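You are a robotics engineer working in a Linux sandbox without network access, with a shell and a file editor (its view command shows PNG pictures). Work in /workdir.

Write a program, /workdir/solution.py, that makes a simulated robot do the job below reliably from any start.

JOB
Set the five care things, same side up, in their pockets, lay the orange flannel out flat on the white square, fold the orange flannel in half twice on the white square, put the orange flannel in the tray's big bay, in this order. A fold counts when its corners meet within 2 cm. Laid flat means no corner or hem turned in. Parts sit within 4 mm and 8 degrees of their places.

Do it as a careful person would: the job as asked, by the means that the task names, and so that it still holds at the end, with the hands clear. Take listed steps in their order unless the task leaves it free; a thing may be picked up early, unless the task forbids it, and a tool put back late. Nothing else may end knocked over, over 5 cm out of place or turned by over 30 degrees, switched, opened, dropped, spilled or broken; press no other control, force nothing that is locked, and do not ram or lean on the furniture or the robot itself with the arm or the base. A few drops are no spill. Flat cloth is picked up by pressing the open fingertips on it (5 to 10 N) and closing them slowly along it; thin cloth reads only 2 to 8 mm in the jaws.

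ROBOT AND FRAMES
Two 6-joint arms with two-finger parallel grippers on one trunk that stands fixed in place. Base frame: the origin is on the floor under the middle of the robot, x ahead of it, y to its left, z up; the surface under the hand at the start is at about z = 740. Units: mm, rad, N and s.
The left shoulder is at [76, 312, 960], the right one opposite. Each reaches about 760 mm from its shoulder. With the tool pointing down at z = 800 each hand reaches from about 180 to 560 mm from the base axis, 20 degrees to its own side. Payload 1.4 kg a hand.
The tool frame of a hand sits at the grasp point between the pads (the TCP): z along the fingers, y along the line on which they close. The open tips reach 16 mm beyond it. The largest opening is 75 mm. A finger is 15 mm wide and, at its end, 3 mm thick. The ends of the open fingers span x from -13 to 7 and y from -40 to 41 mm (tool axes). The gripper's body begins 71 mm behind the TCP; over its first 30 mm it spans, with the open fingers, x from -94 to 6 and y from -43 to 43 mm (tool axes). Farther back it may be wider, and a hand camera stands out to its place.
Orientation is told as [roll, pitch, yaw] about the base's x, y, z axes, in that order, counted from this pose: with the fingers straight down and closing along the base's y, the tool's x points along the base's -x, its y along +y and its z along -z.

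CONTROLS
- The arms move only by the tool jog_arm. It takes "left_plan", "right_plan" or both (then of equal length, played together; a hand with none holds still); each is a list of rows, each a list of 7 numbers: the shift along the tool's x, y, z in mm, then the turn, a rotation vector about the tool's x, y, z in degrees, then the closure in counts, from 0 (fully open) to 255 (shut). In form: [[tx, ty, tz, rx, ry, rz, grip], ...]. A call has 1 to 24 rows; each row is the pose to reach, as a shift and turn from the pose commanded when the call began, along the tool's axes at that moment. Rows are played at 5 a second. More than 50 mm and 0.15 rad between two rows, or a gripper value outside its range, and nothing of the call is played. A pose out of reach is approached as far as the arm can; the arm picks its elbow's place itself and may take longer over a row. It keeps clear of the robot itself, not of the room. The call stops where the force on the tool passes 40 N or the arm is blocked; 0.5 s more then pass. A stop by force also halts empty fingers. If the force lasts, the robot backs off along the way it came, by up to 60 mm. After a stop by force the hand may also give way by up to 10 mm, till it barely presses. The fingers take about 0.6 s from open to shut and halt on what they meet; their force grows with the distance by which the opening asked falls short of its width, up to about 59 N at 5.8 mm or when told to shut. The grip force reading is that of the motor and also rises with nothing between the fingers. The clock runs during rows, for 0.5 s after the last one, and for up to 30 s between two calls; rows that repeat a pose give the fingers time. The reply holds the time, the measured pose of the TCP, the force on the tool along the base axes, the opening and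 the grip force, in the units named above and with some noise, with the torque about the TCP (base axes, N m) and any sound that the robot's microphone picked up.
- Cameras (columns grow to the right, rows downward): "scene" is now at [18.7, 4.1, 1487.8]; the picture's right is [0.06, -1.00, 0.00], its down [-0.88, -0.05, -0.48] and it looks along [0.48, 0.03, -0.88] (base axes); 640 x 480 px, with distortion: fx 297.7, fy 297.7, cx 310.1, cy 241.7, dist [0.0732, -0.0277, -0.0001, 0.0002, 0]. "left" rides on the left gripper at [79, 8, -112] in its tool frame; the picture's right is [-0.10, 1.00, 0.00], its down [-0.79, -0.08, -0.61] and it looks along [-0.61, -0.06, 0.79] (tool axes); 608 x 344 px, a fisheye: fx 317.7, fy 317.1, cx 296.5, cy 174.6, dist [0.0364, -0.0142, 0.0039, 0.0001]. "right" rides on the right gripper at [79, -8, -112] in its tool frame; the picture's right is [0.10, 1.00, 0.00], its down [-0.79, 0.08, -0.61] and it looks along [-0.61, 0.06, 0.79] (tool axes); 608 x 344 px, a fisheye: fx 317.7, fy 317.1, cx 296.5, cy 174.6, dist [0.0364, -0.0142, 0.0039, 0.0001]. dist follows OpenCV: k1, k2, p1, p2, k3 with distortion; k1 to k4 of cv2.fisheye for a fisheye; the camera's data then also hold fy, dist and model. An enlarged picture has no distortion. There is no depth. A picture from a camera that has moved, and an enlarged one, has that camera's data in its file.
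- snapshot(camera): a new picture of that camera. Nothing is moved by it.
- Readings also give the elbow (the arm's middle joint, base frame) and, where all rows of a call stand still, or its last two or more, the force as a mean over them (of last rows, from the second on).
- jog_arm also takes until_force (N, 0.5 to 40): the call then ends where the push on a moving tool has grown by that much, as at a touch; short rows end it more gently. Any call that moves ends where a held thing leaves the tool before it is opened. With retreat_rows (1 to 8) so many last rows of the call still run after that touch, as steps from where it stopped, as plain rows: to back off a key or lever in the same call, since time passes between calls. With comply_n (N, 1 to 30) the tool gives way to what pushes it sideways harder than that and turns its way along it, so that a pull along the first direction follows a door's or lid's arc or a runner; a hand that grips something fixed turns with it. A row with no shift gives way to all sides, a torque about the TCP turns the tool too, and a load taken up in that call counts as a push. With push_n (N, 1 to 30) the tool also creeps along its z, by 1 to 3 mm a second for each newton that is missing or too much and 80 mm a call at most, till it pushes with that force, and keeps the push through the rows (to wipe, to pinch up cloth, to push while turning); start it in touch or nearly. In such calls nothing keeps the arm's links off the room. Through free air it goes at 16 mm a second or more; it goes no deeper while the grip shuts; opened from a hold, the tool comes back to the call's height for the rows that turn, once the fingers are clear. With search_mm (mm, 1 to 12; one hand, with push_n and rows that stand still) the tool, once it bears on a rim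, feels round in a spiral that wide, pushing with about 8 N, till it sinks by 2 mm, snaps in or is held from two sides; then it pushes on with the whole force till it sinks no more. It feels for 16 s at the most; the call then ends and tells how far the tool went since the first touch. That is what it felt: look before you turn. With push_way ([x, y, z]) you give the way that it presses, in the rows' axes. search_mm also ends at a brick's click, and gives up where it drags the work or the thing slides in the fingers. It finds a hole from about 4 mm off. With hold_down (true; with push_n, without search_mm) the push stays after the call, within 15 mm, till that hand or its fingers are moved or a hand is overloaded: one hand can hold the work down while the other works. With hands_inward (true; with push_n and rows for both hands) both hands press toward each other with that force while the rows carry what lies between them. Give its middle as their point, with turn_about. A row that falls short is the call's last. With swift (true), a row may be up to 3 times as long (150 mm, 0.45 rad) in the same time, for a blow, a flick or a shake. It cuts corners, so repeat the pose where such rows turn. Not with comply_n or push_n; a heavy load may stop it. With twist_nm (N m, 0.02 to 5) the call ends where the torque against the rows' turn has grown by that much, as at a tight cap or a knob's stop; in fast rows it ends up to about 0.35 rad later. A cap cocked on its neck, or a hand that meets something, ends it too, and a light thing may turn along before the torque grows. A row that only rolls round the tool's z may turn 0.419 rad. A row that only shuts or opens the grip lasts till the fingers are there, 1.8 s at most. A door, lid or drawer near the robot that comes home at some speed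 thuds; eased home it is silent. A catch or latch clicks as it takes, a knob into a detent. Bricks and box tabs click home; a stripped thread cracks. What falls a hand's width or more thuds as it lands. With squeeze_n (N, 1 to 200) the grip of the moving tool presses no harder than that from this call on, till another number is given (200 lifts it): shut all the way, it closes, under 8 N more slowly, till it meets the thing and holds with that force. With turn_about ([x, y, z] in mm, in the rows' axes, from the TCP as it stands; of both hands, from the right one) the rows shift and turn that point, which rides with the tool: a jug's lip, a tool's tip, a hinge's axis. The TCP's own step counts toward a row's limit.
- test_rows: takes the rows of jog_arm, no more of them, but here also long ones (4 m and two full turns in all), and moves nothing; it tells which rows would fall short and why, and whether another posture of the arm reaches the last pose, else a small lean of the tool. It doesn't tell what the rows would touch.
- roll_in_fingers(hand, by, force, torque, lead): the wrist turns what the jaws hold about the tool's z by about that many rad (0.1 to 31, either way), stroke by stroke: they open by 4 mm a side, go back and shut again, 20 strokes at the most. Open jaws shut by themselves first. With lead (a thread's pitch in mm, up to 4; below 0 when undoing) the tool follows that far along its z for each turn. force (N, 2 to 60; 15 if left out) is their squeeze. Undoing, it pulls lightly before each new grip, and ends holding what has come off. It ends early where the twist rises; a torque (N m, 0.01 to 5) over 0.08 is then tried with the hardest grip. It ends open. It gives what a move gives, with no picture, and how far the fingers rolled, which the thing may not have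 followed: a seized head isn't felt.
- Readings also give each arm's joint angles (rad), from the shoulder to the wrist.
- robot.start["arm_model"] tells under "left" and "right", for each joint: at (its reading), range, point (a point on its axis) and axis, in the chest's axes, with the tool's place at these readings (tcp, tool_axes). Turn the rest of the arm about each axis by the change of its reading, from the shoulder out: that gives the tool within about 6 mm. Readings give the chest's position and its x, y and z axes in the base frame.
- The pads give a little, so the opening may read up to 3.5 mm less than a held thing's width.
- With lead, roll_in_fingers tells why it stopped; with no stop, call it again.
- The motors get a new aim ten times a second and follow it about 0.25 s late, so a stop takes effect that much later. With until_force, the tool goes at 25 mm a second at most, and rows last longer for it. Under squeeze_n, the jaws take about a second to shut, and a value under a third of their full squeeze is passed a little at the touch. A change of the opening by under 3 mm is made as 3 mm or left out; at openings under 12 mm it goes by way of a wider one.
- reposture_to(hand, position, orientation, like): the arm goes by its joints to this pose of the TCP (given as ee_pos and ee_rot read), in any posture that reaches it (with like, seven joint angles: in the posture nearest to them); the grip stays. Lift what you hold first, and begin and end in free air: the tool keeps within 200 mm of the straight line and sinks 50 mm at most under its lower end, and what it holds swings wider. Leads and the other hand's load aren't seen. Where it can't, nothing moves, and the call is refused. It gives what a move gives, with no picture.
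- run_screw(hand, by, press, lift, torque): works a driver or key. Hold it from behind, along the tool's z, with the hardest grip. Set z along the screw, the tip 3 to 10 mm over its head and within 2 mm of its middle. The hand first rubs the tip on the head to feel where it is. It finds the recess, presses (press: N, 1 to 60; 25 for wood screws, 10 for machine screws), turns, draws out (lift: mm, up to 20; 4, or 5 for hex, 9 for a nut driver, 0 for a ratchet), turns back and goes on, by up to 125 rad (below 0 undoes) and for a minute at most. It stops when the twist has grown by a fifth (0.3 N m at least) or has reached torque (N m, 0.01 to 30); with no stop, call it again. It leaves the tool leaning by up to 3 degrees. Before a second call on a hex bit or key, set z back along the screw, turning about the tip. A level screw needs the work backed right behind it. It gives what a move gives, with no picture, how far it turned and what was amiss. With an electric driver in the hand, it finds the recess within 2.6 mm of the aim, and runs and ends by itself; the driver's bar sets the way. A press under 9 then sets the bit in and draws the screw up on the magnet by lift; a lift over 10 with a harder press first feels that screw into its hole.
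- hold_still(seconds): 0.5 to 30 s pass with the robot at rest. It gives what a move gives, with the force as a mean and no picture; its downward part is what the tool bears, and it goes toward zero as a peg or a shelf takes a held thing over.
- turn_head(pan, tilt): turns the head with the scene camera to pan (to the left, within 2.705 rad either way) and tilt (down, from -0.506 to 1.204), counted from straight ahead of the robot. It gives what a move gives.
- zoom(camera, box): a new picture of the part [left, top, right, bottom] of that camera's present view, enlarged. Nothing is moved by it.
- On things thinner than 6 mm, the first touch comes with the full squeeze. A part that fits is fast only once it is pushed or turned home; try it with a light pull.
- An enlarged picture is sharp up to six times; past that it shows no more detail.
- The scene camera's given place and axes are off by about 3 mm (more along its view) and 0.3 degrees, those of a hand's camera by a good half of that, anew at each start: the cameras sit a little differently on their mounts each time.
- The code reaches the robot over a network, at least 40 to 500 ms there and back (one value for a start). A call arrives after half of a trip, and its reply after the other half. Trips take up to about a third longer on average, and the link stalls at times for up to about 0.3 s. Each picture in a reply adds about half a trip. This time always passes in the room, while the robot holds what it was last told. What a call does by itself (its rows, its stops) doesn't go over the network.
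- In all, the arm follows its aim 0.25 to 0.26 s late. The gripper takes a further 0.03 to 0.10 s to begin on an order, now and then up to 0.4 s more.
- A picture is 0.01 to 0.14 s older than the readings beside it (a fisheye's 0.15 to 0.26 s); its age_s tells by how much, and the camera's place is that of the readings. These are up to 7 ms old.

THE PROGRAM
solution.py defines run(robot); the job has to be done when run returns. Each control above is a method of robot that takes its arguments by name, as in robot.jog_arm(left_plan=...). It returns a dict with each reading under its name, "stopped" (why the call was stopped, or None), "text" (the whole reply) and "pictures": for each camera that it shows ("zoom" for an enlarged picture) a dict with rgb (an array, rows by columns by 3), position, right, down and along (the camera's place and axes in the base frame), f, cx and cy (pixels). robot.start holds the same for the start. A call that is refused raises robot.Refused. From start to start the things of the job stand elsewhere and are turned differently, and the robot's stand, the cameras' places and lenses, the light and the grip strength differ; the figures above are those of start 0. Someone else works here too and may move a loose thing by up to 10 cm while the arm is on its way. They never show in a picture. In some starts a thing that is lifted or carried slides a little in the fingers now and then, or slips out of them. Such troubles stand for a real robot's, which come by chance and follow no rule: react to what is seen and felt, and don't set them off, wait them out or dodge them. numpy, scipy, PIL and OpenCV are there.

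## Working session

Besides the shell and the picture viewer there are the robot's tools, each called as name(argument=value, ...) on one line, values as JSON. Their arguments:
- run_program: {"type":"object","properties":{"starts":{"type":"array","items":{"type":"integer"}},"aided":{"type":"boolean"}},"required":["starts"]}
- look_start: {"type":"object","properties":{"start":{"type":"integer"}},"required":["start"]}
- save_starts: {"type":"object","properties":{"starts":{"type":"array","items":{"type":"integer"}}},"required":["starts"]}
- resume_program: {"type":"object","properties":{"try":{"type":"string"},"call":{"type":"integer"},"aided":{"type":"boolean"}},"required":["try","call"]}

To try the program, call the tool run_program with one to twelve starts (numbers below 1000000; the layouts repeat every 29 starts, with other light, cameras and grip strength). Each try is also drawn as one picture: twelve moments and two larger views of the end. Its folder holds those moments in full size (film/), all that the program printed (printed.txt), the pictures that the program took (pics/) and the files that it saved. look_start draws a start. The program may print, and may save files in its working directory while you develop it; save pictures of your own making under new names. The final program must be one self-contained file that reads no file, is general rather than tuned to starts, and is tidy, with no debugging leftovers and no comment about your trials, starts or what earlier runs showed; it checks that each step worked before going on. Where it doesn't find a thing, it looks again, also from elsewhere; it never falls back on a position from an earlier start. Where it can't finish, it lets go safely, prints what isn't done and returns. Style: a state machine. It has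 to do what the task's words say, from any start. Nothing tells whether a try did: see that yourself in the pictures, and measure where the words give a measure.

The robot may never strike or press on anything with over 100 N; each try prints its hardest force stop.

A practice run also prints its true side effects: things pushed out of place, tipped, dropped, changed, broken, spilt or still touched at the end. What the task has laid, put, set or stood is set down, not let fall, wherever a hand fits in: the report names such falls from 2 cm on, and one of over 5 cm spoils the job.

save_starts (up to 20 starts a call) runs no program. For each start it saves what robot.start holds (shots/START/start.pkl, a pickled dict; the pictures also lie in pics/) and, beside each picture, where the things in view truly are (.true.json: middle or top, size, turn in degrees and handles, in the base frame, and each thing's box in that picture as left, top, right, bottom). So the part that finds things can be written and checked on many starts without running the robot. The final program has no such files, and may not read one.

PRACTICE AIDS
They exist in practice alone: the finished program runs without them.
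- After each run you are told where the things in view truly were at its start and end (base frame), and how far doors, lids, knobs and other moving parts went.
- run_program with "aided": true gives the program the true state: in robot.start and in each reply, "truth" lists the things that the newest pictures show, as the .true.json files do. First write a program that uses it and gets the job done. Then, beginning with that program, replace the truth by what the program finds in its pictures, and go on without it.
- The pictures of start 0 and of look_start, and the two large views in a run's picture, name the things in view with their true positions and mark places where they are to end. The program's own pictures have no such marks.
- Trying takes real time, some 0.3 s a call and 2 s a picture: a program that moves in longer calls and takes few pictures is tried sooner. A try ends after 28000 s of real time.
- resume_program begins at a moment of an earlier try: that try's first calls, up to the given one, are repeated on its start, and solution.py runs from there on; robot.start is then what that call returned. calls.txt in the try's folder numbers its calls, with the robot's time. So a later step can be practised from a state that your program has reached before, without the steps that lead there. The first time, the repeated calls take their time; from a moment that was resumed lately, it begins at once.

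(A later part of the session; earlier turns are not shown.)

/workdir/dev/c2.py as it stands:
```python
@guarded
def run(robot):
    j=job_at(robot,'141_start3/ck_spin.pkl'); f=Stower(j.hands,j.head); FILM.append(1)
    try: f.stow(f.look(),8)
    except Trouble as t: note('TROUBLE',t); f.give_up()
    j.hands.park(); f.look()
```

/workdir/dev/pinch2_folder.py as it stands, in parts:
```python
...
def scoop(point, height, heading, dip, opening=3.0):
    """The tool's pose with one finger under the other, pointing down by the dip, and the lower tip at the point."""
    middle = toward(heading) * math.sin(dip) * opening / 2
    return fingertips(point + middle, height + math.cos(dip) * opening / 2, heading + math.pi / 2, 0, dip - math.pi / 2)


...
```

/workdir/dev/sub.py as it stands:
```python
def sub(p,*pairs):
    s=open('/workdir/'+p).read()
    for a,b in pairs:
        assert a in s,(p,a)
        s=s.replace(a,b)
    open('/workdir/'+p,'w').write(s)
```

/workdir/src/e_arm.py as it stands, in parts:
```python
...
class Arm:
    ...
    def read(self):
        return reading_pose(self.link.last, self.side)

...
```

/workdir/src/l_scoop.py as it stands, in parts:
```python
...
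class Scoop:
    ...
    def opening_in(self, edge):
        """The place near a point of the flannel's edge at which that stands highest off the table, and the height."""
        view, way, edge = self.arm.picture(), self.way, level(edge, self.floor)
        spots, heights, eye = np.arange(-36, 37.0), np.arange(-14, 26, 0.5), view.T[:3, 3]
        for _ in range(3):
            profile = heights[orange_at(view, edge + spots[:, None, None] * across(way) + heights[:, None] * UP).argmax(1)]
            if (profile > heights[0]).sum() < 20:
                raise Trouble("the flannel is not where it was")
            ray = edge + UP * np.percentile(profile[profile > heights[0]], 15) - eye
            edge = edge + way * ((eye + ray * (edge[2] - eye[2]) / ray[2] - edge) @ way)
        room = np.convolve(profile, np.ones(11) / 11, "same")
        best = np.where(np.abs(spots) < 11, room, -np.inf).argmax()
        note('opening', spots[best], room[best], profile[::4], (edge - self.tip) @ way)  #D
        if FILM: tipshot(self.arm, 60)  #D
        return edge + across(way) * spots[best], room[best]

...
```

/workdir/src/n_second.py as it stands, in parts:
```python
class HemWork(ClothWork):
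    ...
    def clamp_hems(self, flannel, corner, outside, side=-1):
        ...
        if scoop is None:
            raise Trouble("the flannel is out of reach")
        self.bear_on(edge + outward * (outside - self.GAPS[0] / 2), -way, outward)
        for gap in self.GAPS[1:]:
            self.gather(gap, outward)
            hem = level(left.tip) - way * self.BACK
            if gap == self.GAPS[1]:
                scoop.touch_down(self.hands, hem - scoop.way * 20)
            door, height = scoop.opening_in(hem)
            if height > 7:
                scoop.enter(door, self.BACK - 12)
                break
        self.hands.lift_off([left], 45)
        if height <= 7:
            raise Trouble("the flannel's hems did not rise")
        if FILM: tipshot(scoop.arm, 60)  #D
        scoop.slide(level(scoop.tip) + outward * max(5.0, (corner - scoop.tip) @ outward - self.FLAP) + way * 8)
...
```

```bash
cd /workdir; cat src/m_folder.py; diff dev/n_141.py src/n_second.py
```

```text
class ClothWork:
    """What all steps with the flannel have in common."""

    def __init__(self, hands, head):
        self.hands, self.head, self.table = hands, head, hands.table
        self.left, self.right = hands.arms
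        square = self.table.square
        yaw, middle = wrap(yaw_of(square), math.pi / 2), square[:3, 3]
        self.place = flat_pose(*(middle[:2] + np.clip([380, 130] - middle[:2], -14, 14)), yaw)

    def look(self):
        """The flannel from above."""
        rough = Flannel(self.head.overview(), 4.0)
        low, high = rough.outline.min(0) - 25, rough.outline.max(0) + 25
        flannel = Flannel(self.head.close_up([level([x, y]) for x in (low[0], high[0]) for y in (low[1], high[1])]))
        note('flannel', flannel.corners[:, :2].round(), [round(flannel.slack(p)) for p in ([0,1],[1,2],[2,3],[3,0],[0,2],[1,3])], round(flannel.area ** 0.5), true_cloth())  #D
        return flannel

    def clear(self, arm, tool):
        return hand_is_clear(self.table, arm, tool)

    def overhang(self, flannel):
        """How far the flannel sticks out of the square."""
        return np.abs(apply(inverse(self.table.square), flannel.corners)[:, :2]).max() - SQUARE_OUTER / 2

    def carry(self, stations, step, rest):
        """Take the held flannel through the stations, each a pose for every hand that holds it."""
        stopped = self.hands.together({arm: [station[arm] for station in stations] for arm in stations[0]}, step, rest)
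        for arm in stations[0]:
            if not 1.0 < arm.opening < 12:
                raise Trouble(f"the flannel is not in the {arm.side} hand")
        if stopped:
            raise Trouble(stopped)

    def let_go(self, *arms):
        """Open the jaws without pressing the lower finger down, and draw the fingers out along themselves."""
        steps = ((8, 4, 0), (14, 8, 0), (20, 11, 0), (22, 13, 0), (22, 13, 0), (22, 12, 7), (22, 10, 14), (22, 8, 22), (22, 8, 32), (22, 20, 42))
        for _ in range(3):
            plans = {arm: ([arm.within_limits(shifted(arm.aim, UP * rise - arm.aim[:3, 2] * back)) for _, rise, back in steps],
                           [counts(max(gap, arm.opening)) for gap, _, _ in steps]) for arm in arms}
            if not play(self.hands.link, plans):
                break

    def give_up(self):
        """Set down whatever the hands hold and take them away."""
        holding = [arm for arm in self.hands.arms if arm.grip > 250 and arm.opening > 1.0]
        drops = {arm: max(0.0, min(arm.tip[2] - TABLE - 14, self.table.clearance(apply(arm.tool, hand_points(5)), "cloth") - 10))
                 for arm in holding}
        if holding:
            play(self.hands.link, {arm: ([arm.within_limits(shifted(arm.aim, -UP * drop * s)) for s in np.linspace(0.1, 1, 10)], None)
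                                   for arm, drop in drops.items()})
        low = [arm for arm in self.hands.arms if arm.tip[2] < TABLE + 40 or arm in holding]
        if low:
            self.let_go(*low)

    def stroke(self, arm, start, end, other=None):
        """The plainest way to draw the flannel from one point to another with the fingertips, clear of the other
        hand's stroke; None if there is none."""
        options = itertools.product((0, 0.4, -0.4, 0.9, -0.9, 1.4, -1.4), np.arange(-0.3, 0.8, 0.1))
        for roll, tilt in sorted(options, key=lambda option: abs(option[0]) / 3 + abs(option[1])):
            yaw = arm.bearing((start + end) / 2) + roll
            if all(self.clear(arm, fingertips(point, height, yaw, tilt)) for point in (start, end) for height in (0, 50)):
                drag = Drag(arm, fingertips(start, 0, yaw, tilt), end - start, 5.0)
                if other is None or min(hands_apart(shifted(drag.tool, drag.shift * s), shifted(other.tool, other.shift * s))
                                        for s in (0, 1)) > 50:
                    return drag
        return None

    def swings(self, arm, points, turn):
        """The ways in which a hand can draw the flannel through the points while it turns with it, the plainest first."""
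        shares = np.linspace(-0.5, 0.5, len(points))
        options = itertools.product(np.arange(-1.0, 1.1, 0.25), np.arange(0, 0.85, 0.1))
        for roll, tilt in sorted(options, key=lambda option: abs(option[0]) / 4 + option[1]):
            yaws = arm.bearing(points.mean(0)) + roll + 0.8 * turn * shares
            tools = [fingertips(point, 0, yaw, tilt) for point, yaw in zip(points, yaws)]
            if all(self.clear(arm, tool) for tool in [*tools, shifted(tools[0], UP * 50), shifted(tools[-1], UP * 50)]):
                yield tools

    def swing_plan(self, holds, middle, place, turn):
        """For each hand the poses that turn the flannel, held at two points, and take its middle to the place; or None."""
        ways = []
        for arm, hold in zip(self.hands.arms, holds):
            points = [middle + (place - middle) * s + rot_z(turn * s) @ (hold - middle + unit(hold - middle) * 2 * s)
                      for s in np.linspace(0, 1, 6)]
            ways.append(list(enumerate(itertools.islice(self.swings(arm, np.array(points), turn), 30))))
        for (i, first), (k, second) in sorted(itertools.product(*ways), key=lambda pair: pair[0][0] + pair[1][0]):
            if all(hands_apart(one, other) > 42 for one, other in zip(first, second)):
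                note('swing', i, k, first[0][2, 2], second[0][2, 2], place)  #D
                return {self.left: first, self.right: second}
        return None

    def swing(self, holds, middle, places, turn):
        """Press on the flannel with the fingertips of both hands and draw it round, to the first place that they reach."""
        ways = next(filter(None, (self.swing_plan(holds, middle, place, turn) for place in places)), None)
        if ways is None:
            raise Trouble("the flannel is out of reach")
        self.left.grip = self.right.grip = counts(5)
        self.draw_along(ways, 5)

    def draw_along(self, ways, force):
        """Press the fingertips on the flannel and take them through these poses."""
        push = self.hands.press({arm: way[0] for arm, way in ways.items()}, force, 12)
        self.hands.together({arm: [shifted(tool, UP * (arm.tip[2] - TABLE)) for tool in way[1:]] for arm, way in ways.items()}, 8, 3, **push)
        self.hands.lift_off(ways, 55)


class Spreader(ClothWork):
    """Lays the flannel out flat on the square."""

    def on_its_place(self, flannel, spare):
        """Whether it lies fairly straight and well on the square, give or take some spare."""
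        return (self.overhang(flannel) < spare - 3 and np.linalg.norm(flannel.middle - self.place[:3, 3]) < 24 + spare
                and abs(flannel.turn - yaw_of(self.place)) < 0.12 + spare / 200)

    def strokes(self, starts, ends):
        """Strokes of the right and the left hand, to be made together; None if they can't be."""
        first = self.stroke(self.right, starts[0], ends[0])
        second = first and self.stroke(self.left, starts[1], ends[1], first)
        return second and [first, second]

    def draw_to_place(self, flannel):
        """Draw a corner at either side toward its place on the square: those that have to lead."""
        starts = flannel.corners - flannel.outward * 24
        ends = apply(self.place, Flannel.CORNERS * (Flannel.SIDE - 24 * math.sqrt(2)))
        need = ((ends - starts) * flannel.outward).sum(1)
        right, left = need[:2].argmax(), 2 + need[2:].argmax()
        drags = self.strokes(starts[[right, left]], ends[[right, left]])
        single = drags or self.stroke(self.right, starts[right], ends[right]) or self.stroke(self.left, starts[left], ends[left])
        note('spread', right, left, drags is not None)  #D
        if not single:
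            raise Trouble("the flannel is out of reach")
        self.hands.draw(drags or [single], 4)

    def stretch(self, flannel):
        """Draw apart the two corners between which there is most slack."""
        corners = flannel.corners
        for pair in sorted(([0, 2], [1, 3], [0, 1], [3, 2], [0, 3], [1, 2]), key=flannel.slack, reverse=True):
            starts = (corners - flannel.outward * 18)[pair]
            way = unit(corners[pair[1]] - corners[pair[0]]) * (flannel.slack(pair) + 13)
            for share in (0.5, 0.1, 0.9):
                drags = self.strokes(starts, starts + np.outer([-share, 1 - share], way))
                if drags:
                    note('stretch', pair, flannel.slack(pair), share)  #D
                    return self.hands.draw(drags, 4)
        raise Trouble("the flannel is out of reach")


class FirstFold(ClothWork):
    """Lifts the flannel by both ends of its middle line and lays it down doubled, the crease toward the robot."""

    PINCH_FORCE, HANG = 10, 145.0
    TOW = ((175, 122), (145, 105), (118, 93), (90, 78), (60, 57), (30, 32), (0, 6))

    def __init__(self, hands, head):
        super().__init__(hands, head)
        middle = self.table.square[:3, 3]
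        self.crease = level([np.clip(330, middle[0] - 120, middle[0]), self.place[1, 3]])
        self.floor = {arm: 0.0 for arm in hands.arms}

    def pinch(self, tools):
        """Press the open fingertips on the flannel at these poses, close them together and lift a little."""
        for arm, tool in tools.items():
            self.hands.press({arm: tool}, self.PINCH_FORCE)
            self.floor[arm] = arm.tip[2] - TABLE
        for _ in range(4):
            rows = 1 + int(max(arm.opening - 7 for arm in tools) / 3.8)
            grips = {arm: list(np.linspace(counts(arm.opening), counts(7), max(1, rows) + 1)[1:]) for arm in tools}
            stopped = play(self.hands.link, {arm: ([arm.aim] * len(grips[arm]), grips[arm]) for arm in tools}, squeeze_n=200)
            note('pinched', *[arm.opening for arm in tools], stopped)  #D
            if not stopped:
                break
            for arm in tools:
                arm.play([arm.aim] * 4, [counts(arm.opening)] * 4, push_n=self.PINCH_FORCE, push_way=arm.down())
        for arm in tools:
            arm.shut()
        self.hands.lift_off(tools, 25)

    def unpinch(self, *arms):
        """Set the ridge down again and smooth it out by opening the fingers on it."""
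        self.hands.together({arm: [shifted(arm.tool, UP * (TABLE + self.floor[arm] + 2 - arm.tip[2]))] for arm in arms}, 8, 1)
        for arm in arms:
            arm.play([arm.aim] * 5, push_n=self.PINCH_FORCE, push_way=arm.down())
        play(self.hands.link, {arm: ([arm.aim] * 12, list(np.linspace(255, counts(60), 12))) for arm in arms})
        self.hands.lift_off(arms, 55)

    def side_corners(self, arm, near, far):
        """Where the hand's camera sees the two corners at its side of the flannel; None for one that doesn't show."""
        flannel, along = Flannel(arm.picture()), unit(far - near)
        seen = [flannel.corner(corner, sense * along + across(along) * arm.sign, 36) for corner, sense in ((near, -1), (far, 1))]
        note('corners', arm.side, [c is not None and (c - k)[:2].round(1).tolist() for c, k in zip(seen, (near, far))])  #D
        return seen

    def unevenness(self, arm, near, far):
        """By how much the flannel's halves differ in length at the hand that has pinched it up."""
        way = unit(far - near)
        seen = self.side_corners(arm, near + way * 22, far - way * 22)
        lengths = [104.0 if corner is None else abs((corner - arm.tip) @ way) for corner in seen]
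        note('uneven', lengths[1] - lengths[0], lengths, arm.opening)  #D
        return abs(lengths[1] - lengths[0])

    def holding(self, arm, point, height, yaw, tilt, lean=0.0):
        """A hand's pose on the ridge. It leans as told, or by more if its reach demands that."""
        tools = [fingertips(point, height + self.floor[arm], yaw, tilt, lean + math.copysign(more, lean))
                 for more in np.arange(0, 0.6, 0.04)]
        return next((tool for tool in tools if arm.comfortable(tool)), tools[0])

    def double(self, tilts, yaw):
        """Lift the pinched ridge till the halves hang together, and tow them down so that it becomes the crease.
        tilts: each hand's at the first and at the last; the hands head along the ridge."""
        tips = np.array([level(arm.tip) for arm in tilts])
        middle, span = tips.mean(0), np.linalg.norm(tips[0] - tips[1]) * 1.025
        crease, trailing, last_yaw = self.crease, self.place[:3, 0], yaw_of(self.place) + math.pi / 2
        top = crease + trailing * self.TOW[0][0]

        def station(point, height, share, lean):
            heading = yaw + (last_yaw - yaw) * share
            return {arm: self.holding(arm, point + toward(heading) * arm.sign * span / 2, height, heading,
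                                      first + (last - first) * share, -lean) for arm, (first, last) in tilts.items()}

        self.carry([station(middle, self.HANG, 0, 0)], 14, 1)
        note('hang', *[arm.opening for arm in tilts])  #D
        self.carry([station(middle + (top - middle) * s, self.HANG, s, 0.25 * s) for s in np.linspace(0.2, 1, 5)], 14, 4)
        self.carry([station(crease + trailing * run, height, 1, 0.55 - 0.3 * run / self.TOW[0][0]) for run, height in self.TOW], 10, 2)
        for _ in range(3):
            if not play(self.hands.link, {arm: ([arm.aim] * 6, [counts(gap) for gap in (8, 15, 22, 30, 30, 30)]) for arm in tilts}):
                break
        self.hands.together({arm: [shifted(arm.tool, UP * 52 - trailing * 20)] for arm in tilts}, 10)

    def fold(self, flannel, gape, tolerance):
        left, right, corners = self.left, self.right, flannel.corners
        yaw = angle_of(corners[2:].sum(0) - corners[:2].sum(0))
        sides = {right: corners[[0, 1]], left: corners[[3, 2]]}
        insets = {right: toward(yaw) * 15, left: toward(yaw) * -19}
        end = sides[right].mean(0) + insets[right]
        tilts = {right: (right.least_tilt([end, level(end, 135)], yaw, least=0.25) or 0.6, 0.25), left: (-0.1, 0.0)}

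        def tools(height):
            return {arm: fingertips(sides[arm].mean(0) + insets[arm], height, yaw, tilts[arm][0]) for arm in sides}

        left.grip = right.grip = counts(gape)
        self.hands.travel(tools(55), 4)
        for arm in sides:
            near, far = self.side_corners(arm, *sides[arm])
            if near is None or far is None:
                raise Trouble("the flannel is not where it was")
            sides[arm] = np.array([near, far])
        self.pinch(tools(0))
        if any(not 1.0 < arm.opening < 3.6 or self.unevenness(arm, *sides[arm]) > tolerance for arm in sides):
            self.unpinch(left, right)
            raise Trouble("the flannel was not pinched up evenly")
        self.double(tilts, angle_of(left.tip - right.tip))
4,12c4,13
<     GAPS: the openings through which the left hand gathers them, BACK from their edge;
<     FLAP: how far from the corner they are held; LEAST: the thickness that shows them to be caught."""
< 
<     GAPS, BACK, FLAP, LEAST = (56, 43, 36), 30.0, 20.0, 1.85
< 
<     def bear_on(self, arm, point, way):
<         """Press both open fingertips evenly on the flannel, leaning along the way."""
<         arm.grip = counts(self.GAPS[0])
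<         tool = fingertips(point, 0, angle_of(way), 0.65)
---
>     GAPS: the openings through which the left hand gathers them, BACK from their edge; CANT: by how much it has to
>     lean to stand on both the flannel and the table; FLAP: how far from the corner they are held; LEAST: the thickness
>     that shows them to be caught."""
> 
>     GAPS, BACK, CANT, FLAP, LEAST = (68, 46, 38), 30.0, 0.055, 20.0, 1.85
> 
>     def bear_on(self, point, way, outward):
>         """Press the left hand's open fingertips down, leaning along the way; the outward one stands on the table."""
>         arm, tool = self.left, fingertips(point, 0, angle_of(way), 0.65)
>         arm.grip, tool = counts(self.GAPS[0]), nudged(tool, [0, 0, 0, *(across(outward) * self.CANT)], point)
16,24c17,35
<         arm.play([shifted(arm.aim, -way * give) for give in (2.4, 4.4, 6, 7.2, 8, 8, 8, 8, 8, 8)], push_n=14, push_way=arm.down())
<         for _ in range(2):
<             roll = np.clip(arm.torque @ way / 15, -0.04, 0.04)
<             arm.play([nudged(arm.aim, [0, 0, 0, *(way * roll)], arm.tip)] * 3)
<             note('level', roll, arm.torque @ way, arm.force, arm.tip - point)  #D
< 
<     def clamp_hems(self, flannel, corner, inset, side=-1):
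<         """The left hand gathers the hems into an arch, at the inset from the corner. The right one slides a finger in,
<         and along toward the corner."""
---
>         for _ in range(3):
>             note('borne', arm.force, arm.tip - point)  #D
>             if arm.force[2] > 11:
>                 break
>             arm.play([shifted(arm.aim, -(UP + way * 0.6) * (15 - arm.force[2]) * share) for share in (0.2, 0.4, 0.4, 0.4)])
> 
>     def gather(self, gap, outward):
>         """Close the left hand's fingers by the outward one alone, which pushes the flannel's edge before it."""
>         arm = self.left
>         for _ in range(3):
>             gaps = np.linspace(arm.opening, gap, 6)[[1, 2, 3, 4, 5, 5, 5]]
>             stopped = arm.play([shifted(arm.aim, outward * (g - arm.opening) / 2) for g in gaps], [counts(g) for g in gaps])
>             note('gathered', arm.opening, arm.tip, arm.force, stopped)  #D
>             if not stopped or arm.opening < gap + 3:
>                 break
> 
>     def clamp_hems(self, flannel, corner, outside, side=-1):
>         """The left hand, with one finger so far outside the corner, pushes the hems up into an arch. The right one
>         slides a finger in, and along toward the corner."""
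26,28c37,40
<         along, corner = unit(flannel.along * Flannel.CORNERS[corner, 0]), flannel.corners[corner]
<         hem = flannel.reach_from(corner - along * inset, -way)
<         scoop = Scoop.find(self.table, self.right, hem + along * 8, way, side)
---
>         outward, corner = unit(flannel.along * Flannel.CORNERS[corner, 0]), flannel.corners[corner]
>         hem = flannel.reach_from(corner - outward * 30, -way)
>         edge = flannel.reach_from(hem + way * self.BACK, outward)
>         scoop = Scoop.find(self.table, self.right, hem, way, side)
31,33c43
<         self.bear_on(left, hem + way * self.BACK, -way)
<         hem = level(left.tip) - way * self.BACK
<         scoop.touch_down(self.hands, hem - scoop.way * 20)
---
>         self.bear_on(edge + outward * (outside - self.GAPS[0] / 2), -way, outward)
35c45,48
<             left.set_opening(gap, 4, 2)
---
>             self.gather(gap, outward)
>             hem = level(left.tip) - way * self.BACK
>             if gap == self.GAPS[1]:
>                 scoop.touch_down(self.hands, hem - scoop.way * 20)
37,38c50,51
<             if height > 6:
<                 scoop.enter(door, self.BACK - 14)
---
>             if height > 7:
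>                 scoop.enter(door, self.BACK - 12)
40d52
<         left.set_opening(self.GAPS[0], 3, 1)
42c54
<         if height <= 6:
---
>         if height <= 7:
44c56,57
<         scoop.slide(level(scoop.tip) + along * ((corner - scoop.tip) @ along - self.FLAP) + way * 8)
---
>         if FILM: tipshot(scoop.arm, 60)  #D
>         scoop.slide(level(scoop.tip) + outward * max(5.0, (corner - scoop.tip) @ outward - self.FLAP) + way * 8)
150c163
<     GAPS, BACK, FLAP, LEAST = (68, 46, 38), 36.0, 32.0, 2.8
---
>     CANT, FLAP, LEAST, ASIDE = 0.1, 26.0, 2.4, 26.0
152c165
<     TOW = ((66, 195, 1.0), (66, 140, 1.0), (62, 116, 1.0), (40, 94, 0.9), (12, 66, 0.8), (-18, 38, 0.7), (-36, 19, 0.7), (-46, 11, 0.7))
---
>     TOW = ((80, 195, 1.0), (80, 155, 1.0), (66, 125, 1.0), (38, 96, 0.9), (8, 66, 0.8), (-22, 38, 0.7), (-40, 19, 0.7), (-50, 11, 0.7))
222,224c235,237
<     def stow(self, flannel, depth):
<         side, tow = self.way_in()
<         self.lay_in_bay(self.clamp_crease(flannel, depth, side), tow)
---
>     def stow(self, flannel, outside):
>         side, tow = self.way_in(self.ASIDE)
>         self.lay_in_bay(self.clamp_hems(flannel, 0, outside, side), tow)
```

```bash
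cd /workdir; cat src/i_hands.py; cat src/e_arm.py
```

```text
class Hands:
    """Moves of the two arms over the table, and what they learn from their own cameras."""

    TRAVEL = 85.0

    def __init__(self, link, table):
        self.link, self.table = link, table
        self.left, self.right = self.arms = [Arm(link, "left"), Arm(link, "right")]

    @staticmethod
    def parking(arm):
        return pose(tool_axes(arm.sign * 0.6), [225, arm.sign * 565, TABLE + 215])

    @staticmethod
    def lowest(arm, T):
        return apply(T, hand_points(arm.opening))[:, 2].min() - TABLE

    def raised(self, arm, T, height):
        """The pose lifted till no part of the hand is below the height, and drawn in if that is out of reach."""
        lift = UP * max(0.0, height - self.lowest(arm, T))
        inward = unit([*(arm.kin.foot - T[:2, 3]), 0])
        for draw in (0, 15, 30, 50, 80, 120):
            for pitch in (0, 0.15, 0.3, 0.5):
                goal = arm.within_limits(nudged(T, [*(lift + inward * draw), *(np.cross(UP, inward) * pitch)]), 0.16)
                if arm.easy_joints(goal, 0.4) is not None:
                    return goal
        return T

    def way_to(self, arm, goal, height=TRAVEL):
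        """Poses that lead the empty hand up, across and down to the goal."""
        here = arm.tool
        first, last = self.raised(arm, here, height), self.raised(arm, goal, height)
        a, b = arm.need_joints(first), arm.need_joints(last)
        across = [arm.true_pose(a + (b - a) * s) for s in np.linspace(0, 1, 2 + int(np.abs(b - a).max() / 0.3))[1:-1]]
        return [first] + [self.raised(arm, T, height) for T in across] + [last, goal]

    def travel(self, goals, rest=0, height=TRAVEL):
        """Take one empty hand, or both, to their goals."""
        plans = {}
        for arm, goal in goals.items():
            *way, end = self.way_to(arm, goal, height)
            path = arm.path(way, 45)
            plans[arm] = (arm.poses(path + arm.path([end], 20, after=path[-1])), None)
        stopped = play(self.link, {arm: (poses + poses[-1:] * rest, None) for arm, (poses, _) in plans.items()})
        if stopped:
            raise Trouble(stopped)

    def park(self, *arms):
        """Take the hands aside, the one that is farther out first."""
        for arm in sorted(arms or self.arms, key=lambda arm: -arm.tip[0]):
            if np.linalg.norm(arm.tool[:3, 3] - self.parking(arm)[:3, 3]) > 40:
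                self.travel({arm: self.parking(arm)}, 1)
                if arm.adrift:
                    arm.renew_aim()

    @staticmethod
    def back_off(arm, length):
        """Draw the fingers back along themselves, and a little up."""
        arm.play([shifted(arm.aim, (UP * 10 - arm.aim[:3, 2] * length) * s) for s in np.linspace(0.25, 1, 4)])

    def together(self, ways, step, rest=0, **options):
        """Move the hands through their goals in step with each other; gives the reason for a stop, if any."""
        count = max(math.ceil(len(arm.path(way, step)) / len(way)) for arm, way in ways.items())
        plans = {arm: arm.poses(arm.path(way, step, count)) for arm, way in ways.items()}
        return play(self.link, {arm: (poses + poses[-1:] * rest, None) for arm, poses in plans.items()}, **options)

    def press(self, tools, force, rows=8):
        """Take the hands to just over these poses and press their fingertips down. Gives the options that keep the push."""
        for arm in sorted(tools, key=lambda arm: tools[arm][0, 3]):
            above = shifted(tools[arm], UP * 12)
            if np.linalg.norm(apply(above, HAND_BODY) - apply(arm.tool, HAND_BODY), axis=1).max() > 75:
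                self.travel({arm: above}, 3)
            elif arm.move(above, step=15, rest=3):
                raise Trouble(f"the {arm.side} hand has met something")
        options = dict(push_n=force, push_way=[0, 0, 1] if len(tools) > 1 else [*tools][0].down())
        for _ in range(3):
            aims = {arm: shifted(arm.aim, (tool[:3, 3] - arm.tool[:3, 3]) * [0.8, 0.8, 0]) for arm, tool in tools.items()}
            heights = {arm: arm.tip[2] for arm in tools}
            stopped = play(self.link, {arm: ([aim] * rows, None) for arm, aim in aims.items()}, **options)
            note('pressed', stopped, *[(arm.tip - apply(tool, TIP), arm.force) for arm, tool in tools.items()])  #D
            if stopped:
                raise Trouble(stopped)
            if all(arm.force[2] > 0.6 * force or arm.tip[2] > heights[arm] - 1 for arm in tools):
                break
        return options

    def draw(self, drags, force):
        """Press with the fingertips of one hand or of both, draw them along the table and lift them."""
        for drag in drags:
            drag.arm.grip = counts(drag.opening)
        options = self.press({drag.arm: drag.tool for drag in drags}, force)
        ends = {drag.arm: shifted(drag.tool, drag.shift + UP * (drag.arm.tool[2, 3] - drag.tool[2, 3])) for drag in drags}
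        stopped = self.together({arm: [end] for arm, end in ends.items()}, 8, 3, **options)
        note('drawn', stopped, *[(arm.tool[:3, 3] - end[:3, 3], arm.force) for arm, end in ends.items()])  #D
        self.lift_off(ends, 55)

    def lift_off(self, arms, height):
        """End a push by going straight up."""
        rises = [*np.arange(8, height, 12), height, height]
        stopped = play(self.link, {arm: ([shifted(arm.aim, UP * rise) for rise in rises], None) for arm in arms})
        for arm in arms:
            arm.allow_for_creep()
        return stopped

    def shove(self, drag):
        """Lower the fingertips behind something, push it along the table and take them away."""
        arm, above = drag.arm, shifted(drag.tool, UP * 30)
        arm.grip = counts(drag.opening)
        self.travel({arm: above})
        arm.settle(above, drag.tool, 3.0, 2)
        view = arm.picture()
        if drag.thing is None:
            self.sight_tray(arm, view)
        elif fit_thing(view, drag.thing.kind, drag.thing.T, (6, 6, 4, 0.02, 0.02, 0.15), 7.0)[1] < 0.3:
            raise Trouble(f"the {drag.thing.kind.name} is not where it was")
        arm.glide(above, drag.tool, until_force=8)
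        note('behind', arm.tool[:3, 3] - drag.tool[:3, 3], self.link.last['stopped'])  #D
        if arm.tool[2, 3] - drag.tool[2, 3] < 7:
            arm.move(shifted(drag.tool, drag.shift), step=8, rest=3, lead=arm.offset, until_force=18 if drag.thing else 32)
        note('shoved', arm.tool[:3, 3] - drag.tool[:3, 3] - drag.shift, self.link.last['stopped'], arm.force)  #D
        back = -unit(drag.shift) * 9
        arm.play([shifted(arm.aim, back + UP * h) for h in (0, 0, 12, 30)])

    def sight_tray(self, arm, view):
        camera = self.sight(arm, view, Edges())
        if camera is None:
            raise Trouble("the tray is not where it was")
        return camera

    def sight(self, arm, view, tape=TAPE, rough=False):
        """Measure the camera's pose against the tray and the square, and learn from it.
        Gives the measured pose, or None if too little of them was matched."""
        table = self.table
        hidden = hide_things(view, table.things, 12 if rough else 5)
        hidden |= cloth_mask(view, 4)

        def model(_, camera):
            return tape.moved(table.square) + tray_edges(table.tray, camera).moved(table.tray)

        def camera(x):
            return nudged(view.T, x, view.tool[:3, 3])

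        spread = np.array([8, 8, 8, 0.06, 0.06, 0.06]) * (1 if rough else 0.4)
        reaches = (20, 16, 12) * rough + (10, 7, 5, 4, 3, 2, 1.5, 1, 1)
        x, info, share, count = fit_edges([(view, model, hidden)], lambda x, _: (np.eye(4), camera(x)), np.zeros(6),
                                          lambda x: x / spread, reaches)
        note('sight', arm.side, x[:3], np.degrees(x[3:]), share, count)  #D
        if share < (0.55 if len(tape) else 0.4) or count < 60:
            return None
        measured = camera(x)
        arm.learn(view, measured, info)
        arm.place(view)
        return measured

    def calibrate(self, arm):
        """Look at the tray and the square from several postures, to learn the arm's errors."""
        square, tray = self.table.square[:3, 3], self.table.tray[:3, 3]
        own, other = (square, tray) if arm is self.left else (tray, square)
        middle = (2 * square + tray) / 3 if arm is self.left else (2 * square + tray) / 3 - [60, 0, 0]
        stations = [(own, 0, 0, 170), (own, -1.0, 0, 120), (own, 1.0, 0.1, 120), (own, 0.2, 0.45, 100),
                    (middle, 0.9 * arm.sign, 0, 110), (middle, -0.5 * arm.sign, 0.3, 110), (own, -0.3, -0.1, 150),
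                    (own, 0.5, 0.2, 190), (own, -0.5, 0.2, 140)]
        for target, roll, tilt, height in stations:
            heading = arm.bearing(target) + roll
            goal = pose(tool_axes(heading, tilt), target + rot_z(heading) @ [-70 - 150 * tilt, 0, height])
            inward = unit([*(arm.kin.foot - goal[:2, 3]), 0])
            goals = [shifted(goal, inward * d) for d in range(0, 200, 25)]
            goal = next((T for T in goals if arm.comfortable(T) and T[0, 3] > 230), None)
            if goal is not None and len(arm.sightings) < 6:
                self.travel({arm: goal}, 4, 100)
                self.sight(arm, arm.picture(), rough=len(arm.sightings) < 3)
        self.park(arm)
        if len(arm.sightings) < 3:
            raise Trouble(f"the {arm.side} hand's camera does not find the tray or the square")
class Trouble(Exception):
    """A step could not be done."""


class Missing(Trouble):
    """Something is not to be seen."""


def counts(opening):
    return float(np.clip(255 * (1 - opening / 75.0), 0, 255))


TIP = np.array([3.0, 0.0, 16.0])


def tips_at(point, yaw, tilt=0.0):
    """The tool's pose with the middle between the fingertips at the point."""
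    R = tool_axes(yaw, tilt)
    return pose(R, np.asarray(point, float) - R @ TIP)


class Arm:
    """One arm. Its readings are off by unknown joint and mount errors, which it learns from its
    camera; all poses given to it and by it are the corrected ones."""

    SPREAD = np.array([0.03] * 6 + [7.0] * 3 + [2.0] * 3 + [0.003] * 3)
    FRICTION = np.array([0.002, 0.006, 0.005, 0.009, 0.01, 0.01])

    def __init__(self, link, side):
        self.link, self.side = link, side
        self.sign = 1 if side == "left" else -1
        self.kin = Kinematics(link.last, side)
        self.errors = np.zeros(len(self.SPREAD))
        self.sightings = []
        self.aim = self.read()
        self.mount = inverse(self.aim) @ View(link.last["pictures"][side]).T
        self.grip = counts(self.opening)
        self.offset, self.sense, self.table_colour = np.zeros(6), np.ones(6), None
        self.adrift, self.creep = False, -UP

    @property
    def opening(self):
        return self.link.last[self.side + "_opening"]

    @property
    def joints(self):
        return np.array(self.link.last[self.side + "_joint angles"])[self.kin.used]

    @property
    def force(self):
        last = self.link.last
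        return np.array(last.get(self.side + "_mean force", last[self.side + "_contact_force"]))

    @property
    def torque(self):
        return np.array(self.link.last[self.side + "_ft_torque"])

    @property
    def tip(self):
        return apply(self.tool, TIP)

    def down(self):
        """The way down, in the axes of the next call's rows."""
        return (-self.aim[2, :3]).round(4).tolist()

    def read(self):
        return reading_pose(self.link.last, self.side)

    def allow_for_creep(self):
        """A push moves the commanded pose on by a length that only the readings show."""
        self.aim = shifted(self.aim, self.creep * (self.creep @ (self.read()[:3, 3] - self.aim[:3, 3])))

    def renew_aim(self):
        """Stops and pushes leave the commanded pose uncertain; a move to a pose named outright makes it known again."""
        like = np.array(self.link.last[self.side + "_joint angles"], float)
        angles = Rotation.from_matrix(self.aim[:3, :3] @ TOOL_DOWN).as_euler("xyz")
        try:
            self.link.call("reposture_to", hand=self.side, position=self.aim[:3, 3].tolist(), orientation=angles.tolist(),
                           like=like.tolist())
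        except self.link.robot.Refused as refusal:
            note('REFUSED', refusal)  #D
            return
        self.adrift = False

    def sag(self, q):
        """How the wrist gives under the gripper's weight."""
        T, points, axes = self.kin.chain(q)
        moments = (np.cross(points[5] + 40 * T[:3, 2] - points, -UP) * axes).sum(1)
        return moments * np.array([0, 0, 0, 8e-5, 4e-5, 0])

    def correction(self, q, errors, sag=None):
        sag = self.sag(q) if sag is None else sag
        return pose(np.eye(3), errors[6:9]) @ self.kin.forward(q + errors[:6] + sag) @ inverse(self.kin.forward(q))

    @property
    def tool(self):
        return self.correction(self.joints, self.errors) @ self.read()

    def true_mount(self, errors):
        return nudged(self.mount, errors[9:])

    def picture(self):
        """A picture from the hand's camera, with its best known pose and the gripper masked."""
        view = View(self.link.call("snapshot", camera=self.side)["pictures"][self.side])
        view.joints, view.read = self.joints, view.T @ inverse(self.mount)
        view.mount = self.mount
        view.hidden = gripper_mask(view, self.opening)
        view.table = self.table_colour = table_colour(view, self.table_colour)
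        self.place(view)
        return view

    def place(self, view):
        view.tool = self.correction(view.joints, self.errors) @ view.read
        view.T = view.tool @ self.true_mount(self.errors)

    def learn(self, view, camera, info):
        """Take in a measured camera pose (info: its weight, for shifts and turns about the tool)."""
        spread = np.linalg.inv(info + 1e-6 * np.eye(6)) * 2 + np.diag([0.7] * 3 + [0.002] * 3) ** 2
        weight = np.linalg.cholesky(np.linalg.inv(spread)).T
        self.sightings.append((view.joints, self.sag(view.joints), view.read, camera, view.tool[:3, 3], weight))
        self.sightings = self.sightings[:8] + self.sightings[8:][-14:]
        for _ in range(2):
            info, pull = np.diag(self.SPREAD ** -2), -self.errors / self.SPREAD ** 2
            for q, sag, read, camera, about, weight in self.sightings:
                tool = self.correction(q, self.errors, sag) @ read
                expected = tool @ self.true_mount(self.errors)
                step = camera @ inverse(expected)
                miss = weight @ np.concatenate([apply(step, about) - about, rotvec(step[:3, :3])])
                R, lever = tool[:3, :3], about - expected[:3, 3]
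                J = np.zeros((6, len(self.errors)))
                J[:, :6] = self.kin.jacobian(q + self.errors[:6])[1]
                J[:3, 6:9], J[:3, 9:12], J[3:, 12:] = np.eye(3), R, R
                J[:3, 12:] = np.cross(R.T, lever).T
                J = weight @ J
                trust = 1 / (1 + miss @ miss / 36) if len(self.sightings) > 3 else 1.0
                info += trust * J.T @ J
                pull += trust * J.T @ miss
            self.errors = self.errors + np.linalg.solve(info, pull)

    def joints_for(self, goal):
        """The joint readings at which the tool truly stands at the goal, or None."""
        q = self.kin.solve(shifted(goal, -self.errors[6:9]), 0.1)
        if q is None:
            return None
        q = q - self.errors[:6] - self.sag(q)
        return q if q[2] > 0.3 and self.kin.within(q, 0.015) else None

    def bearing(self, point):
        return math.atan2(point[1] - self.kin.foot[1], point[0] - self.kin.foot[0])

    def easy_joints(self, goal, bend=0.55):
        """The joint angles at the goal if it is in reach with room to spare in the elbow and the wrist."""
        q = self.kin.solve(shifted(goal, -self.errors[6:9]))
        if q is None:
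            return None
        q = q - self.errors[:6]
        return q if q[2] > bend and self.kin.within(q, 0.07) else None

    def comfortable(self, goal, bend=0.62):
        return self.easy_joints(goal, bend) is not None

    def least_tilt(self, points, yaw, most=0.85, least=0.0):
        """The smallest tilt about the level closing line at which the fingertips reach all the points."""
        for tilt in np.arange(least, most + 0.01, 0.05):
            if all(self.comfortable(tips_at(p, yaw, tilt)) for p in points):
                return tilt
        return None

    def aim_joints(self):
        q = self.kin.solve(self.aim, 0.1)
        return self.joints if q is None else q

    def true_pose(self, q):
        return self.correction(q, self.errors) @ self.kin.forward(q)

    def path(self, goals, step, count=None, after=None):
        """Joint readings along straight lines through the goals, about `step` mm apart."""
        q0 = self.aim_joints() if after is None else after
        p0 = self.true_pose(q0)[:3, 3]
        rows = []
        for goal in goals:
            q1 = self.need_joints(goal)
            turns = [self.kin.forward(q0 + (q1 - q0) * s)[:3, :3] for s in np.linspace(0, 1, 5)]
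            turn = 4 * max(np.linalg.norm(rotvec(a.T @ b)) for a, b in zip(turns, turns[1:]))
            n = count or max(1, math.ceil(np.linalg.norm(goal[:3, 3] - p0) / step), math.ceil(turn / min(0.13, step / 200)))
            for s in np.arange(1, n) / n:
                q = q0 + (q1 - q0) * s
                R = self.true_pose(q)[:3, :3]
                straight = self.joints_for(pose(R, p0 + (goal[:3, 3] - p0) * s))
                rows.append(q if straight is None else straight)
            rows.append(q1)
            q0, p0 = q1, goal[:3, 3]
        return rows

    def poses(self, path):
        """The poses to command for a path, split where a step would be too long for one row."""
        poses, q0, T0 = [], self.aim_joints(), self.aim
        for q in path:
            T = self.kin.forward(q)
            n = max(math.ceil(np.linalg.norm(T[:3, 3] - T0[:3, 3]) / 47),
                    math.ceil(np.linalg.norm(rotvec(T0[:3, :3].T @ T[:3, :3])) / 0.14))
            poses += [self.kin.forward(q0 + (q - q0) * i / n) for i in range(1, n)] + [T]
            q0, T0 = q, T
        return poses

    def rows(self, poses, grips=None):
        grips = [self.grip] * len(poses) if grips is None else grips
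        steps = [inverse(self.aim) @ T for T in poses]
        return [[round(float(v), 3) for v in (*D[:3, 3], *np.degrees(rotvec(D[:3, :3])), g)] for D, g in zip(steps, grips)]

    def play(self, poses, grips=None, **options):
        """Command the poses; gives the reason for a stop, if any."""
        return play(self.link, {self: (poses, grips)}, **options)

    def move(self, *goals, step=40.0, rest=0, lead=0.0, **options):
        path = self.path(goals, step, after=self.aim_joints() - lead)
        poses = self.poses([q + lead for q in path])
        return self.play(poses + poses[-1:] * rest, **options)

    def need_joints(self, goal):
        q = self.joints_for(goal)
        if q is None:
            raise Trouble(f"the {self.side} hand does not reach {np.round(goal[:3, 3])}")
        return q

    def settle(self, goal, onward, tolerance=1.0, tries=4):
        """Come to rest right on the goal, about to go on toward the pose `onward`.

        Friction holds each joint back from its command by an amount that stays the same as long as
        it moves the same way. So the arm takes a run-up, and learns by how much the command must lead."""
        target = self.need_joints(goal)
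        way = self.need_joints(between(goal, onward, 10 / np.linalg.norm(onward[:3, 3] - goal[:3, 3]))) - target
        self.sense = np.where(np.abs(way) > 0.0008, np.sign(way), self.sense)
        run_up = self.sense * np.maximum(np.abs(way) * 1.3, self.FRICTION * 2 + 0.005)
        for attempt in range(tries):
            stopped = self.play(self.poses([target + self.lead - run_up * s for s in (1, 1, 0.6, 0.3, 0.1, 0, 0, 0, 0)]))
            if stopped:
                raise Trouble(stopped)
            reached = self.kin.solve(self.read(), 0.1)
            miss = inverse(goal) @ self.tool
            note('settle', miss[:3, 3], np.degrees(rotvec(miss[:3, :3])), (self.lead * 1000).round(), ((target - reached) * 1000).round(1), self.sense)  #D
            if reached is None or np.linalg.norm(miss[:2, 3]) + 0.4 * abs(miss[2, 3]) + 50 * np.linalg.norm(rotvec(miss[:3, :3])) < tolerance:
                return
            self.offset = self.offset + np.clip(target - reached, -0.03, 0.03) * (0.9 if attempt == 0 else 0.6)

    @property
    def lead(self):
        return self.offset + self.FRICTION * self.sense

    def glide(self, start, goal, step=5.0, rest=2, **options):
        """Go on in a straight line from where the arm has settled."""
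        n = max(1, math.ceil(np.linalg.norm(goal[:3, 3] - start[:3, 3]) / step))
        path = [self.need_joints(between(start, goal, min(1, i / n))) + self.lead for i in range(1, n + 1 + rest)]
        return self.play(self.poses(path), **options)

    def shut(self):
        """Shut the nearly closed jaws on cloth in one go, since the last bit of a gradual closing gets lost."""
        for attempt in range(3):
            if attempt:
                self.play([self.aim] * 2, [counts(6)] * 2)
            self.play([self.aim] * 3, [255.0] * 3, squeeze_n=200)
            note('shut', self.side, self.opening, self.link.last[self.side + "_grasp_force"], self.link.last['stopped'])  #D
            if self.link.last[self.side + "_grasp_force"] > 30:
                break

    def within_limits(self, aim, margin=0.03):
        """The pose to command instead of one for which joints would have to pass their ends."""
        q = self.kin.solve(aim, 0.7)
        return aim if q is None else self.kin.forward(np.clip(q, self.kin.range[:, 0] + margin, self.kin.range[:, 1] - margin))

    def set_opening(self, opening, rows=1, rest=1, **options):
        grips = list(np.linspace(self.grip, counts(opening), rows + 1)[1:]) + [counts(opening)] * rest
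        return self.play([self.aim] * len(grips), grips, **options)


def play(link, plans, **options):
    """Play the poses and grips of one arm or of both together, in as many calls as it takes."""
    length = max(len(poses) for poses, _ in plans.values())
    for first in range(0, length, 24):
        rows, ends = {}, {}
        for arm, (poses, grips) in plans.items():
            take = [min(i, len(poses) - 1) for i in range(first, min(length, first + 24))]
            rows[arm.side + "_plan"] = arm.rows([poses[i] for i in take], grips and [grips[i] for i in take])
            ends[arm] = poses[take[-1]]
        reply = link.call("jog_arm", **rows, **options)
        stopped = reply["stopped"] or ("a row fell short" if "hand out of reach" in reply["text"] else None)
        for arm, end in ends.items():
            arm.grip, arm.adrift = rows[arm.side + "_plan"][-1][6], arm.adrift or bool(stopped) or "push_n" in options
            if "push_n" in options:
                arm.creep = arm.aim[:3, :3] @ options["push_way"]
            arm.aim = arm.read() if stopped else end
            if "push_n" in options:
                arm.allow_for_creep()
        if stopped:
            return stopped
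    return None


class Link:
    """The calls to the robot, and its newest readings."""

    def __init__(self, robot):
        self.robot, self.last = robot, robot.start

    def call(self, name, **arguments):
        reply = getattr(self.robot, name)(**arguments)
        if "left_ee_pos" in reply:
            self.last = reply
        return reply
```

```bash
cd /workdir; ls runs | tail -8; cat runs/144*/notes.txt; ls runs/144*/ runs/144*/zoom 2>/dev/null | head -40; cat dev/show2.py; cat dev/m.sh
```

```text
138_start6
139_start6
140_start6
141_start22
141_start3
142_start3
143_start3
144_start3
[0] resumed 141_start3/ck_spin.pkl 0.1
[2] flannel [[279.0, 63.0], [404.0, 74.0], [373.0, 200.0], [262.0, 185.0]] [127, 122, 140, 129, 190, 176] 126 TRUE2 max 8 rel [1, -3] [-2, 1] [-4, 2] at [278.0, 65.0, 741.0]
[5] sight left [1.1, -0.56, -0.99] [0.01, -0.19, -0.08] 0.89 302
[7] pressed None (array([-0.21485277,  0.17578123,  2.86610151]), array([-0.85,  2.51,  5.86]))
[7] borne [-0.85, 2.51, 5.86] [-0.21, 0.18, 2.87]
[8] borne [-2.17, 13.45, 29.16] [-0.73, 0.34, 1.6]
[9] gathered 44.9 [306.09, 89.64, 741.39] [-5.74, 5.39, 16.41] None
[12] pressed None (array([0.06435824, 0.1154431 , 5.00688585]), array([-0.91, -1.7 ,  2.22]))
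[13] opening 9.0 2.0 [-0.5, -0.5, 0.0, 0.0, 0.5, 0.5, 0.5, 1.0, 1.5, 1.5, 2.0, 2.0, 2.0, 1.5, 1.5, 2.0, 2.0, 2.0, -14.0] 18.8
[16] gathered 38.6 [314.79, 89.95, 741.57] [-3.19, 1.89, 8.46] None
[17] opening 10.0 5.18 [0.0, 0.0, 0.0, 0.0, 0.0, 0.0, 0.5, 0.5, 0.5, 1.5, 2.5, 4.0, 6.0, 9.0, 9.5, 6.0, 2.5, 15.0, -14.0] 17.86
[20] TROUBLE the flannel's hems did not rise
[27] flannel [[279.0, 58.0], [409.0, 68.0], [378.0, 194.0], [263.0, 176.0]] [122, 122, 136, 134, 189, 175] 127 TRUE2 max 7 rel [-1, -2] [-7, -1] [-1, -5] at [285.0, 59.0, 741.0]
runs/144_start3/:
calls.txt
film
film.png
log.pkl
notes.txt
pics
printed.txt
solution.py
import sys,glob,cv2,numpy as np
# show2.py ncols width  run:pats:slice ...
n=int(sys.argv[1]); W=int(sys.argv[2]); fs=[]
for a in sys.argv[3:]:
    run,pat,sl=a.split('/')
    for d in sorted(glob.glob(f'/workdir/runs/{run}*/')):
        fs+=sorted([f for p in pat.split(',') for f in glob.glob(d+f'pics/*{p}.png')],key=lambda f:int(f.split('/')[-1].split('_')[0]))[eval('np.s_['+sl+']')]
H=max(int(cv2.imread(f).shape[0]*W/cv2.imread(f).shape[1]) for f in fs); ims=[]
for f in fs:
    im=cv2.imread(f); k=min(W/im.shape[1],H/im.shape[0]); im=cv2.resize(im,None,fx=k,fy=k,interpolation=cv2.INTER_AREA)[:H,:W]
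    im=np.clip(255*(im/255.)**0.8,0,255).astype(np.uint8)
    o=np.zeros((H,W,3),np.uint8); o[:im.shape[0],:im.shape[1]]=im
    cv2.putText(o,f.split('/')[-3].split('start')[1]+':'+f.split('/')[-1][:-4],(4,14),0,.45,(0,255,255),1); ims.append(o)
while len(ims)%n: ims.append(ims[0]*0)
cv2.imwrite('/workdir/v/o.png',np.vstack([np.hstack(ims[i:i+n]) for i in range(0,len(ims),n)]))
#!/bin/bash
# m.sh regex run...
re=$1; shift
for r in "$@"; do for d in /workdir/runs/$r*/; do echo "== $(basename $d)"; grep -v "^ " $d/notes.txt | grep -E "$re" | sed -E 's/flannel \[\[[^T]*\]\] \[[^T]*\] /fl /; s/array//g; s/([0-9]\.[0-9])[0-9]+/\1/g; s/\.0([^0-9])/\1/g; s/, +/,/g; s/ None//' | cut -c1-170; done; done
```

```bash
cd /workdir; cat > /tmp/e.py <<'E'
exec(open('/workdir/dev/sub.py').read())
sub('src/l_scoop.py',('np.where(np.abs(spots) < 11, room, -np.inf)','np.where(np.abs(spots) < 15, room, -np.inf)'))
sub('src/n_second.py',('door, height = scoop.opening_in(hem)','door, height = scoop.opening_in(hem + outward * 5)'),
 ('(68, 46, 38), 30.0, 0.055','(68, 46, 38, 31), 30.0, 0.055'),
 ('for share in (0.2, 0.4, 0.4, 0.4)','for share in (0.12, 0.22, 0.22, 0.22)'),
 ('hem - scoop.way * 20)','hem + outward * 8 - scoop.way * 20)'))
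E
python3 /tmp/e.py; sed -i 's/f.stow(f.look(),8)/f.stow(f.look(),6)/' dev/c2.py; dev/mk.sh dev/log0.py src/z_main.py dev/c2.py
```

```text
(no output)
```

resume_program(try="141_start3", call=438, aided=true)

```text
start 3: the program ran to its end; ended at 1019 s after 57 calls; force stops 0; side effects: none; picture: runs/145_start3/film.png
truly, at the start (base frame, mm): wooden care tray middle [393.0, -189.0, 751.0], turned 90.0 degrees; small wax tin middle [714.0, 284.0, 753.0], turned 76.0 degrees; crepe eraser middle [557.0, -420.0, 754.0], turned 129.0 degrees; small wax tin middle [250.0, -471.0, 753.0], turned -49.0 degrees; cream jar middle [355.0, 362.0, 764.0], turned -156.0 degrees; welt brush middle [430.0, 504.0, 758.0], turned 4.0 degrees; orange flannel middle [491.0, 185.0, 749.0], its own corners [[398.0, 99.0, 741.0], [533.0, 30.0, 743.0], [588.0, 272.0, 741.0], [446.0, 336.0, 741.0]], 57% lying open; white square top [347.0, 180.0, 740.0], turned -90.0 degrees; tray's big bay top [393.0, -255.0, 745.0], turned 90.0 degrees
truly, at the end (base frame, mm): wooden care tray middle [381.0, -241.0, 751.0], turned 91.0 degrees; small wax tin middle [450.0, -172.0, 762.0], turned -15.0 degrees; crepe eraser middle [310.0, -110.0, 763.0], turned 91.0 degrees; small wax tin middle [313.0, -175.0, 762.0], turned 22.0 degrees; cream jar middle [379.0, -175.0, 773.0], turned 106.0 degrees; welt brush middle [417.0, -107.0, 767.0], turned -90.0 degrees; orange flannel middle [403.0, -303.0, 756.0], its own corners [[347.0, -272.0, 746.0], [335.0, -272.0, 746.0], [333.0, -266.0, 746.0], [331.0, -266.0, 748.0]], 22% lying open; white square top [347.0, 180.0, 740.0], turned -90.0 degrees; tray's big bay top [382.0, -307.0, 745.0], turned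 91.0 degrees
```

```bash
cd /workdir; cat runs/145*/notes.txt | cut -c1-220; python3 dev/show2.py 4 400 145/zoom/:
```

```text
[0] resumed 141_start3/ck_spin.pkl 0.1
[2] flannel [[279.0, 63.0], [404.0, 74.0], [373.0, 200.0], [262.0, 185.0]] [127, 122, 140, 129, 190, 176] 126 TRUE2 max 8 rel [1, -3] [-2, 1] [-4, 2] at [278.0, 65.0, 741.0]
[5] sight left [1.28, -0.12, -1.07] [0.03, -0.17, -0.01] 0.9 301
[7] pressed None (array([-0.81314692,  0.27767225,  2.4915948 ]), array([-0.08,  2.42,  6.48]))
[7] borne [-0.08, 2.42, 6.48] [-0.81, 0.28, 2.49]
[8] borne [-1.55, 12.27, 27.3] [-0.79, 0.5, 1.93]
[9] gathered 44.2 [306.01, 91.29, 741.06] [-5.58, 5.13, 14.73] None
[12] pressed None (array([-0.1526935 ,  0.21980377,  5.20708239]), array([-0.84, -2.29,  2.79]))
[13] opening -1.0 0.95 [-0.5, -0.5, 0.0, 0.0, 0.0, 0.5, 0.5, 0.5, 1.0, 1.0, 1.0, 0.5, 0.5, 0.5, 1.0, 1.0, 7.0, -14.0, -14.0] 19.5
[16] gathered 36.5 [312.23, 90.28, 741.25] [-3.56, 2.28, 7.62] None
[17] opening 12.0 4.36 [0.5, 0.0, 0.0, 0.0, 0.5, 0.5, 0.5, 1.0, 1.5, 2.5, 3.0, 4.0, 4.5, 4.5, 4.0, 3.0, 4.0, -14.0, -14.0] 17.58
[20] gathered 30.4 [317.29, 90.58, 741.4] [-2.75, 0.66, 4.97] None
[21] opening 12.0 8.32 [0.5, 0.0, 0.0, 0.0, 0.0, 0.5, 0.5, 1.0, 1.5, 3.0, 4.0, 6.0, 10.0, 8.5, 2.5, -14.0, -14.0, -14.0, 22.5] 15.99
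[24] slid None 5.19 -0.48 -0.99 [1.82, -4.61, 3.86]
[27] slid None 5.19 -2.78 -0.43 [-0.94, -7.02, 2.73]
[33] slid None 5.19 -2.45 -1.49 [1.29, -9.1, 6.39]
[37] shut right 3.7 47.8 None
[43] beneath 0.0 3.6
[47] snap TRUE2 max 15 rel [-1, -4] [-6, -5] [-5, -2] at [271.0, 145.0, 931.0]
[52] snap TRUE2 max 14 rel [-5, 0] [-5, 6] [-4, 4] at [361.0, -266.0, 762.0]
[57] flannel [[350.0, -349.0], [471.0, -359.0], [457.0, -245.0], [333.0, -269.0]] [130, 137, 126, 170, 207, 192] 115 TRUE2 max 17 rel [-12, 0] [-14, 6] [-16, 6] at [347.0, -272.0, 746.0]
```

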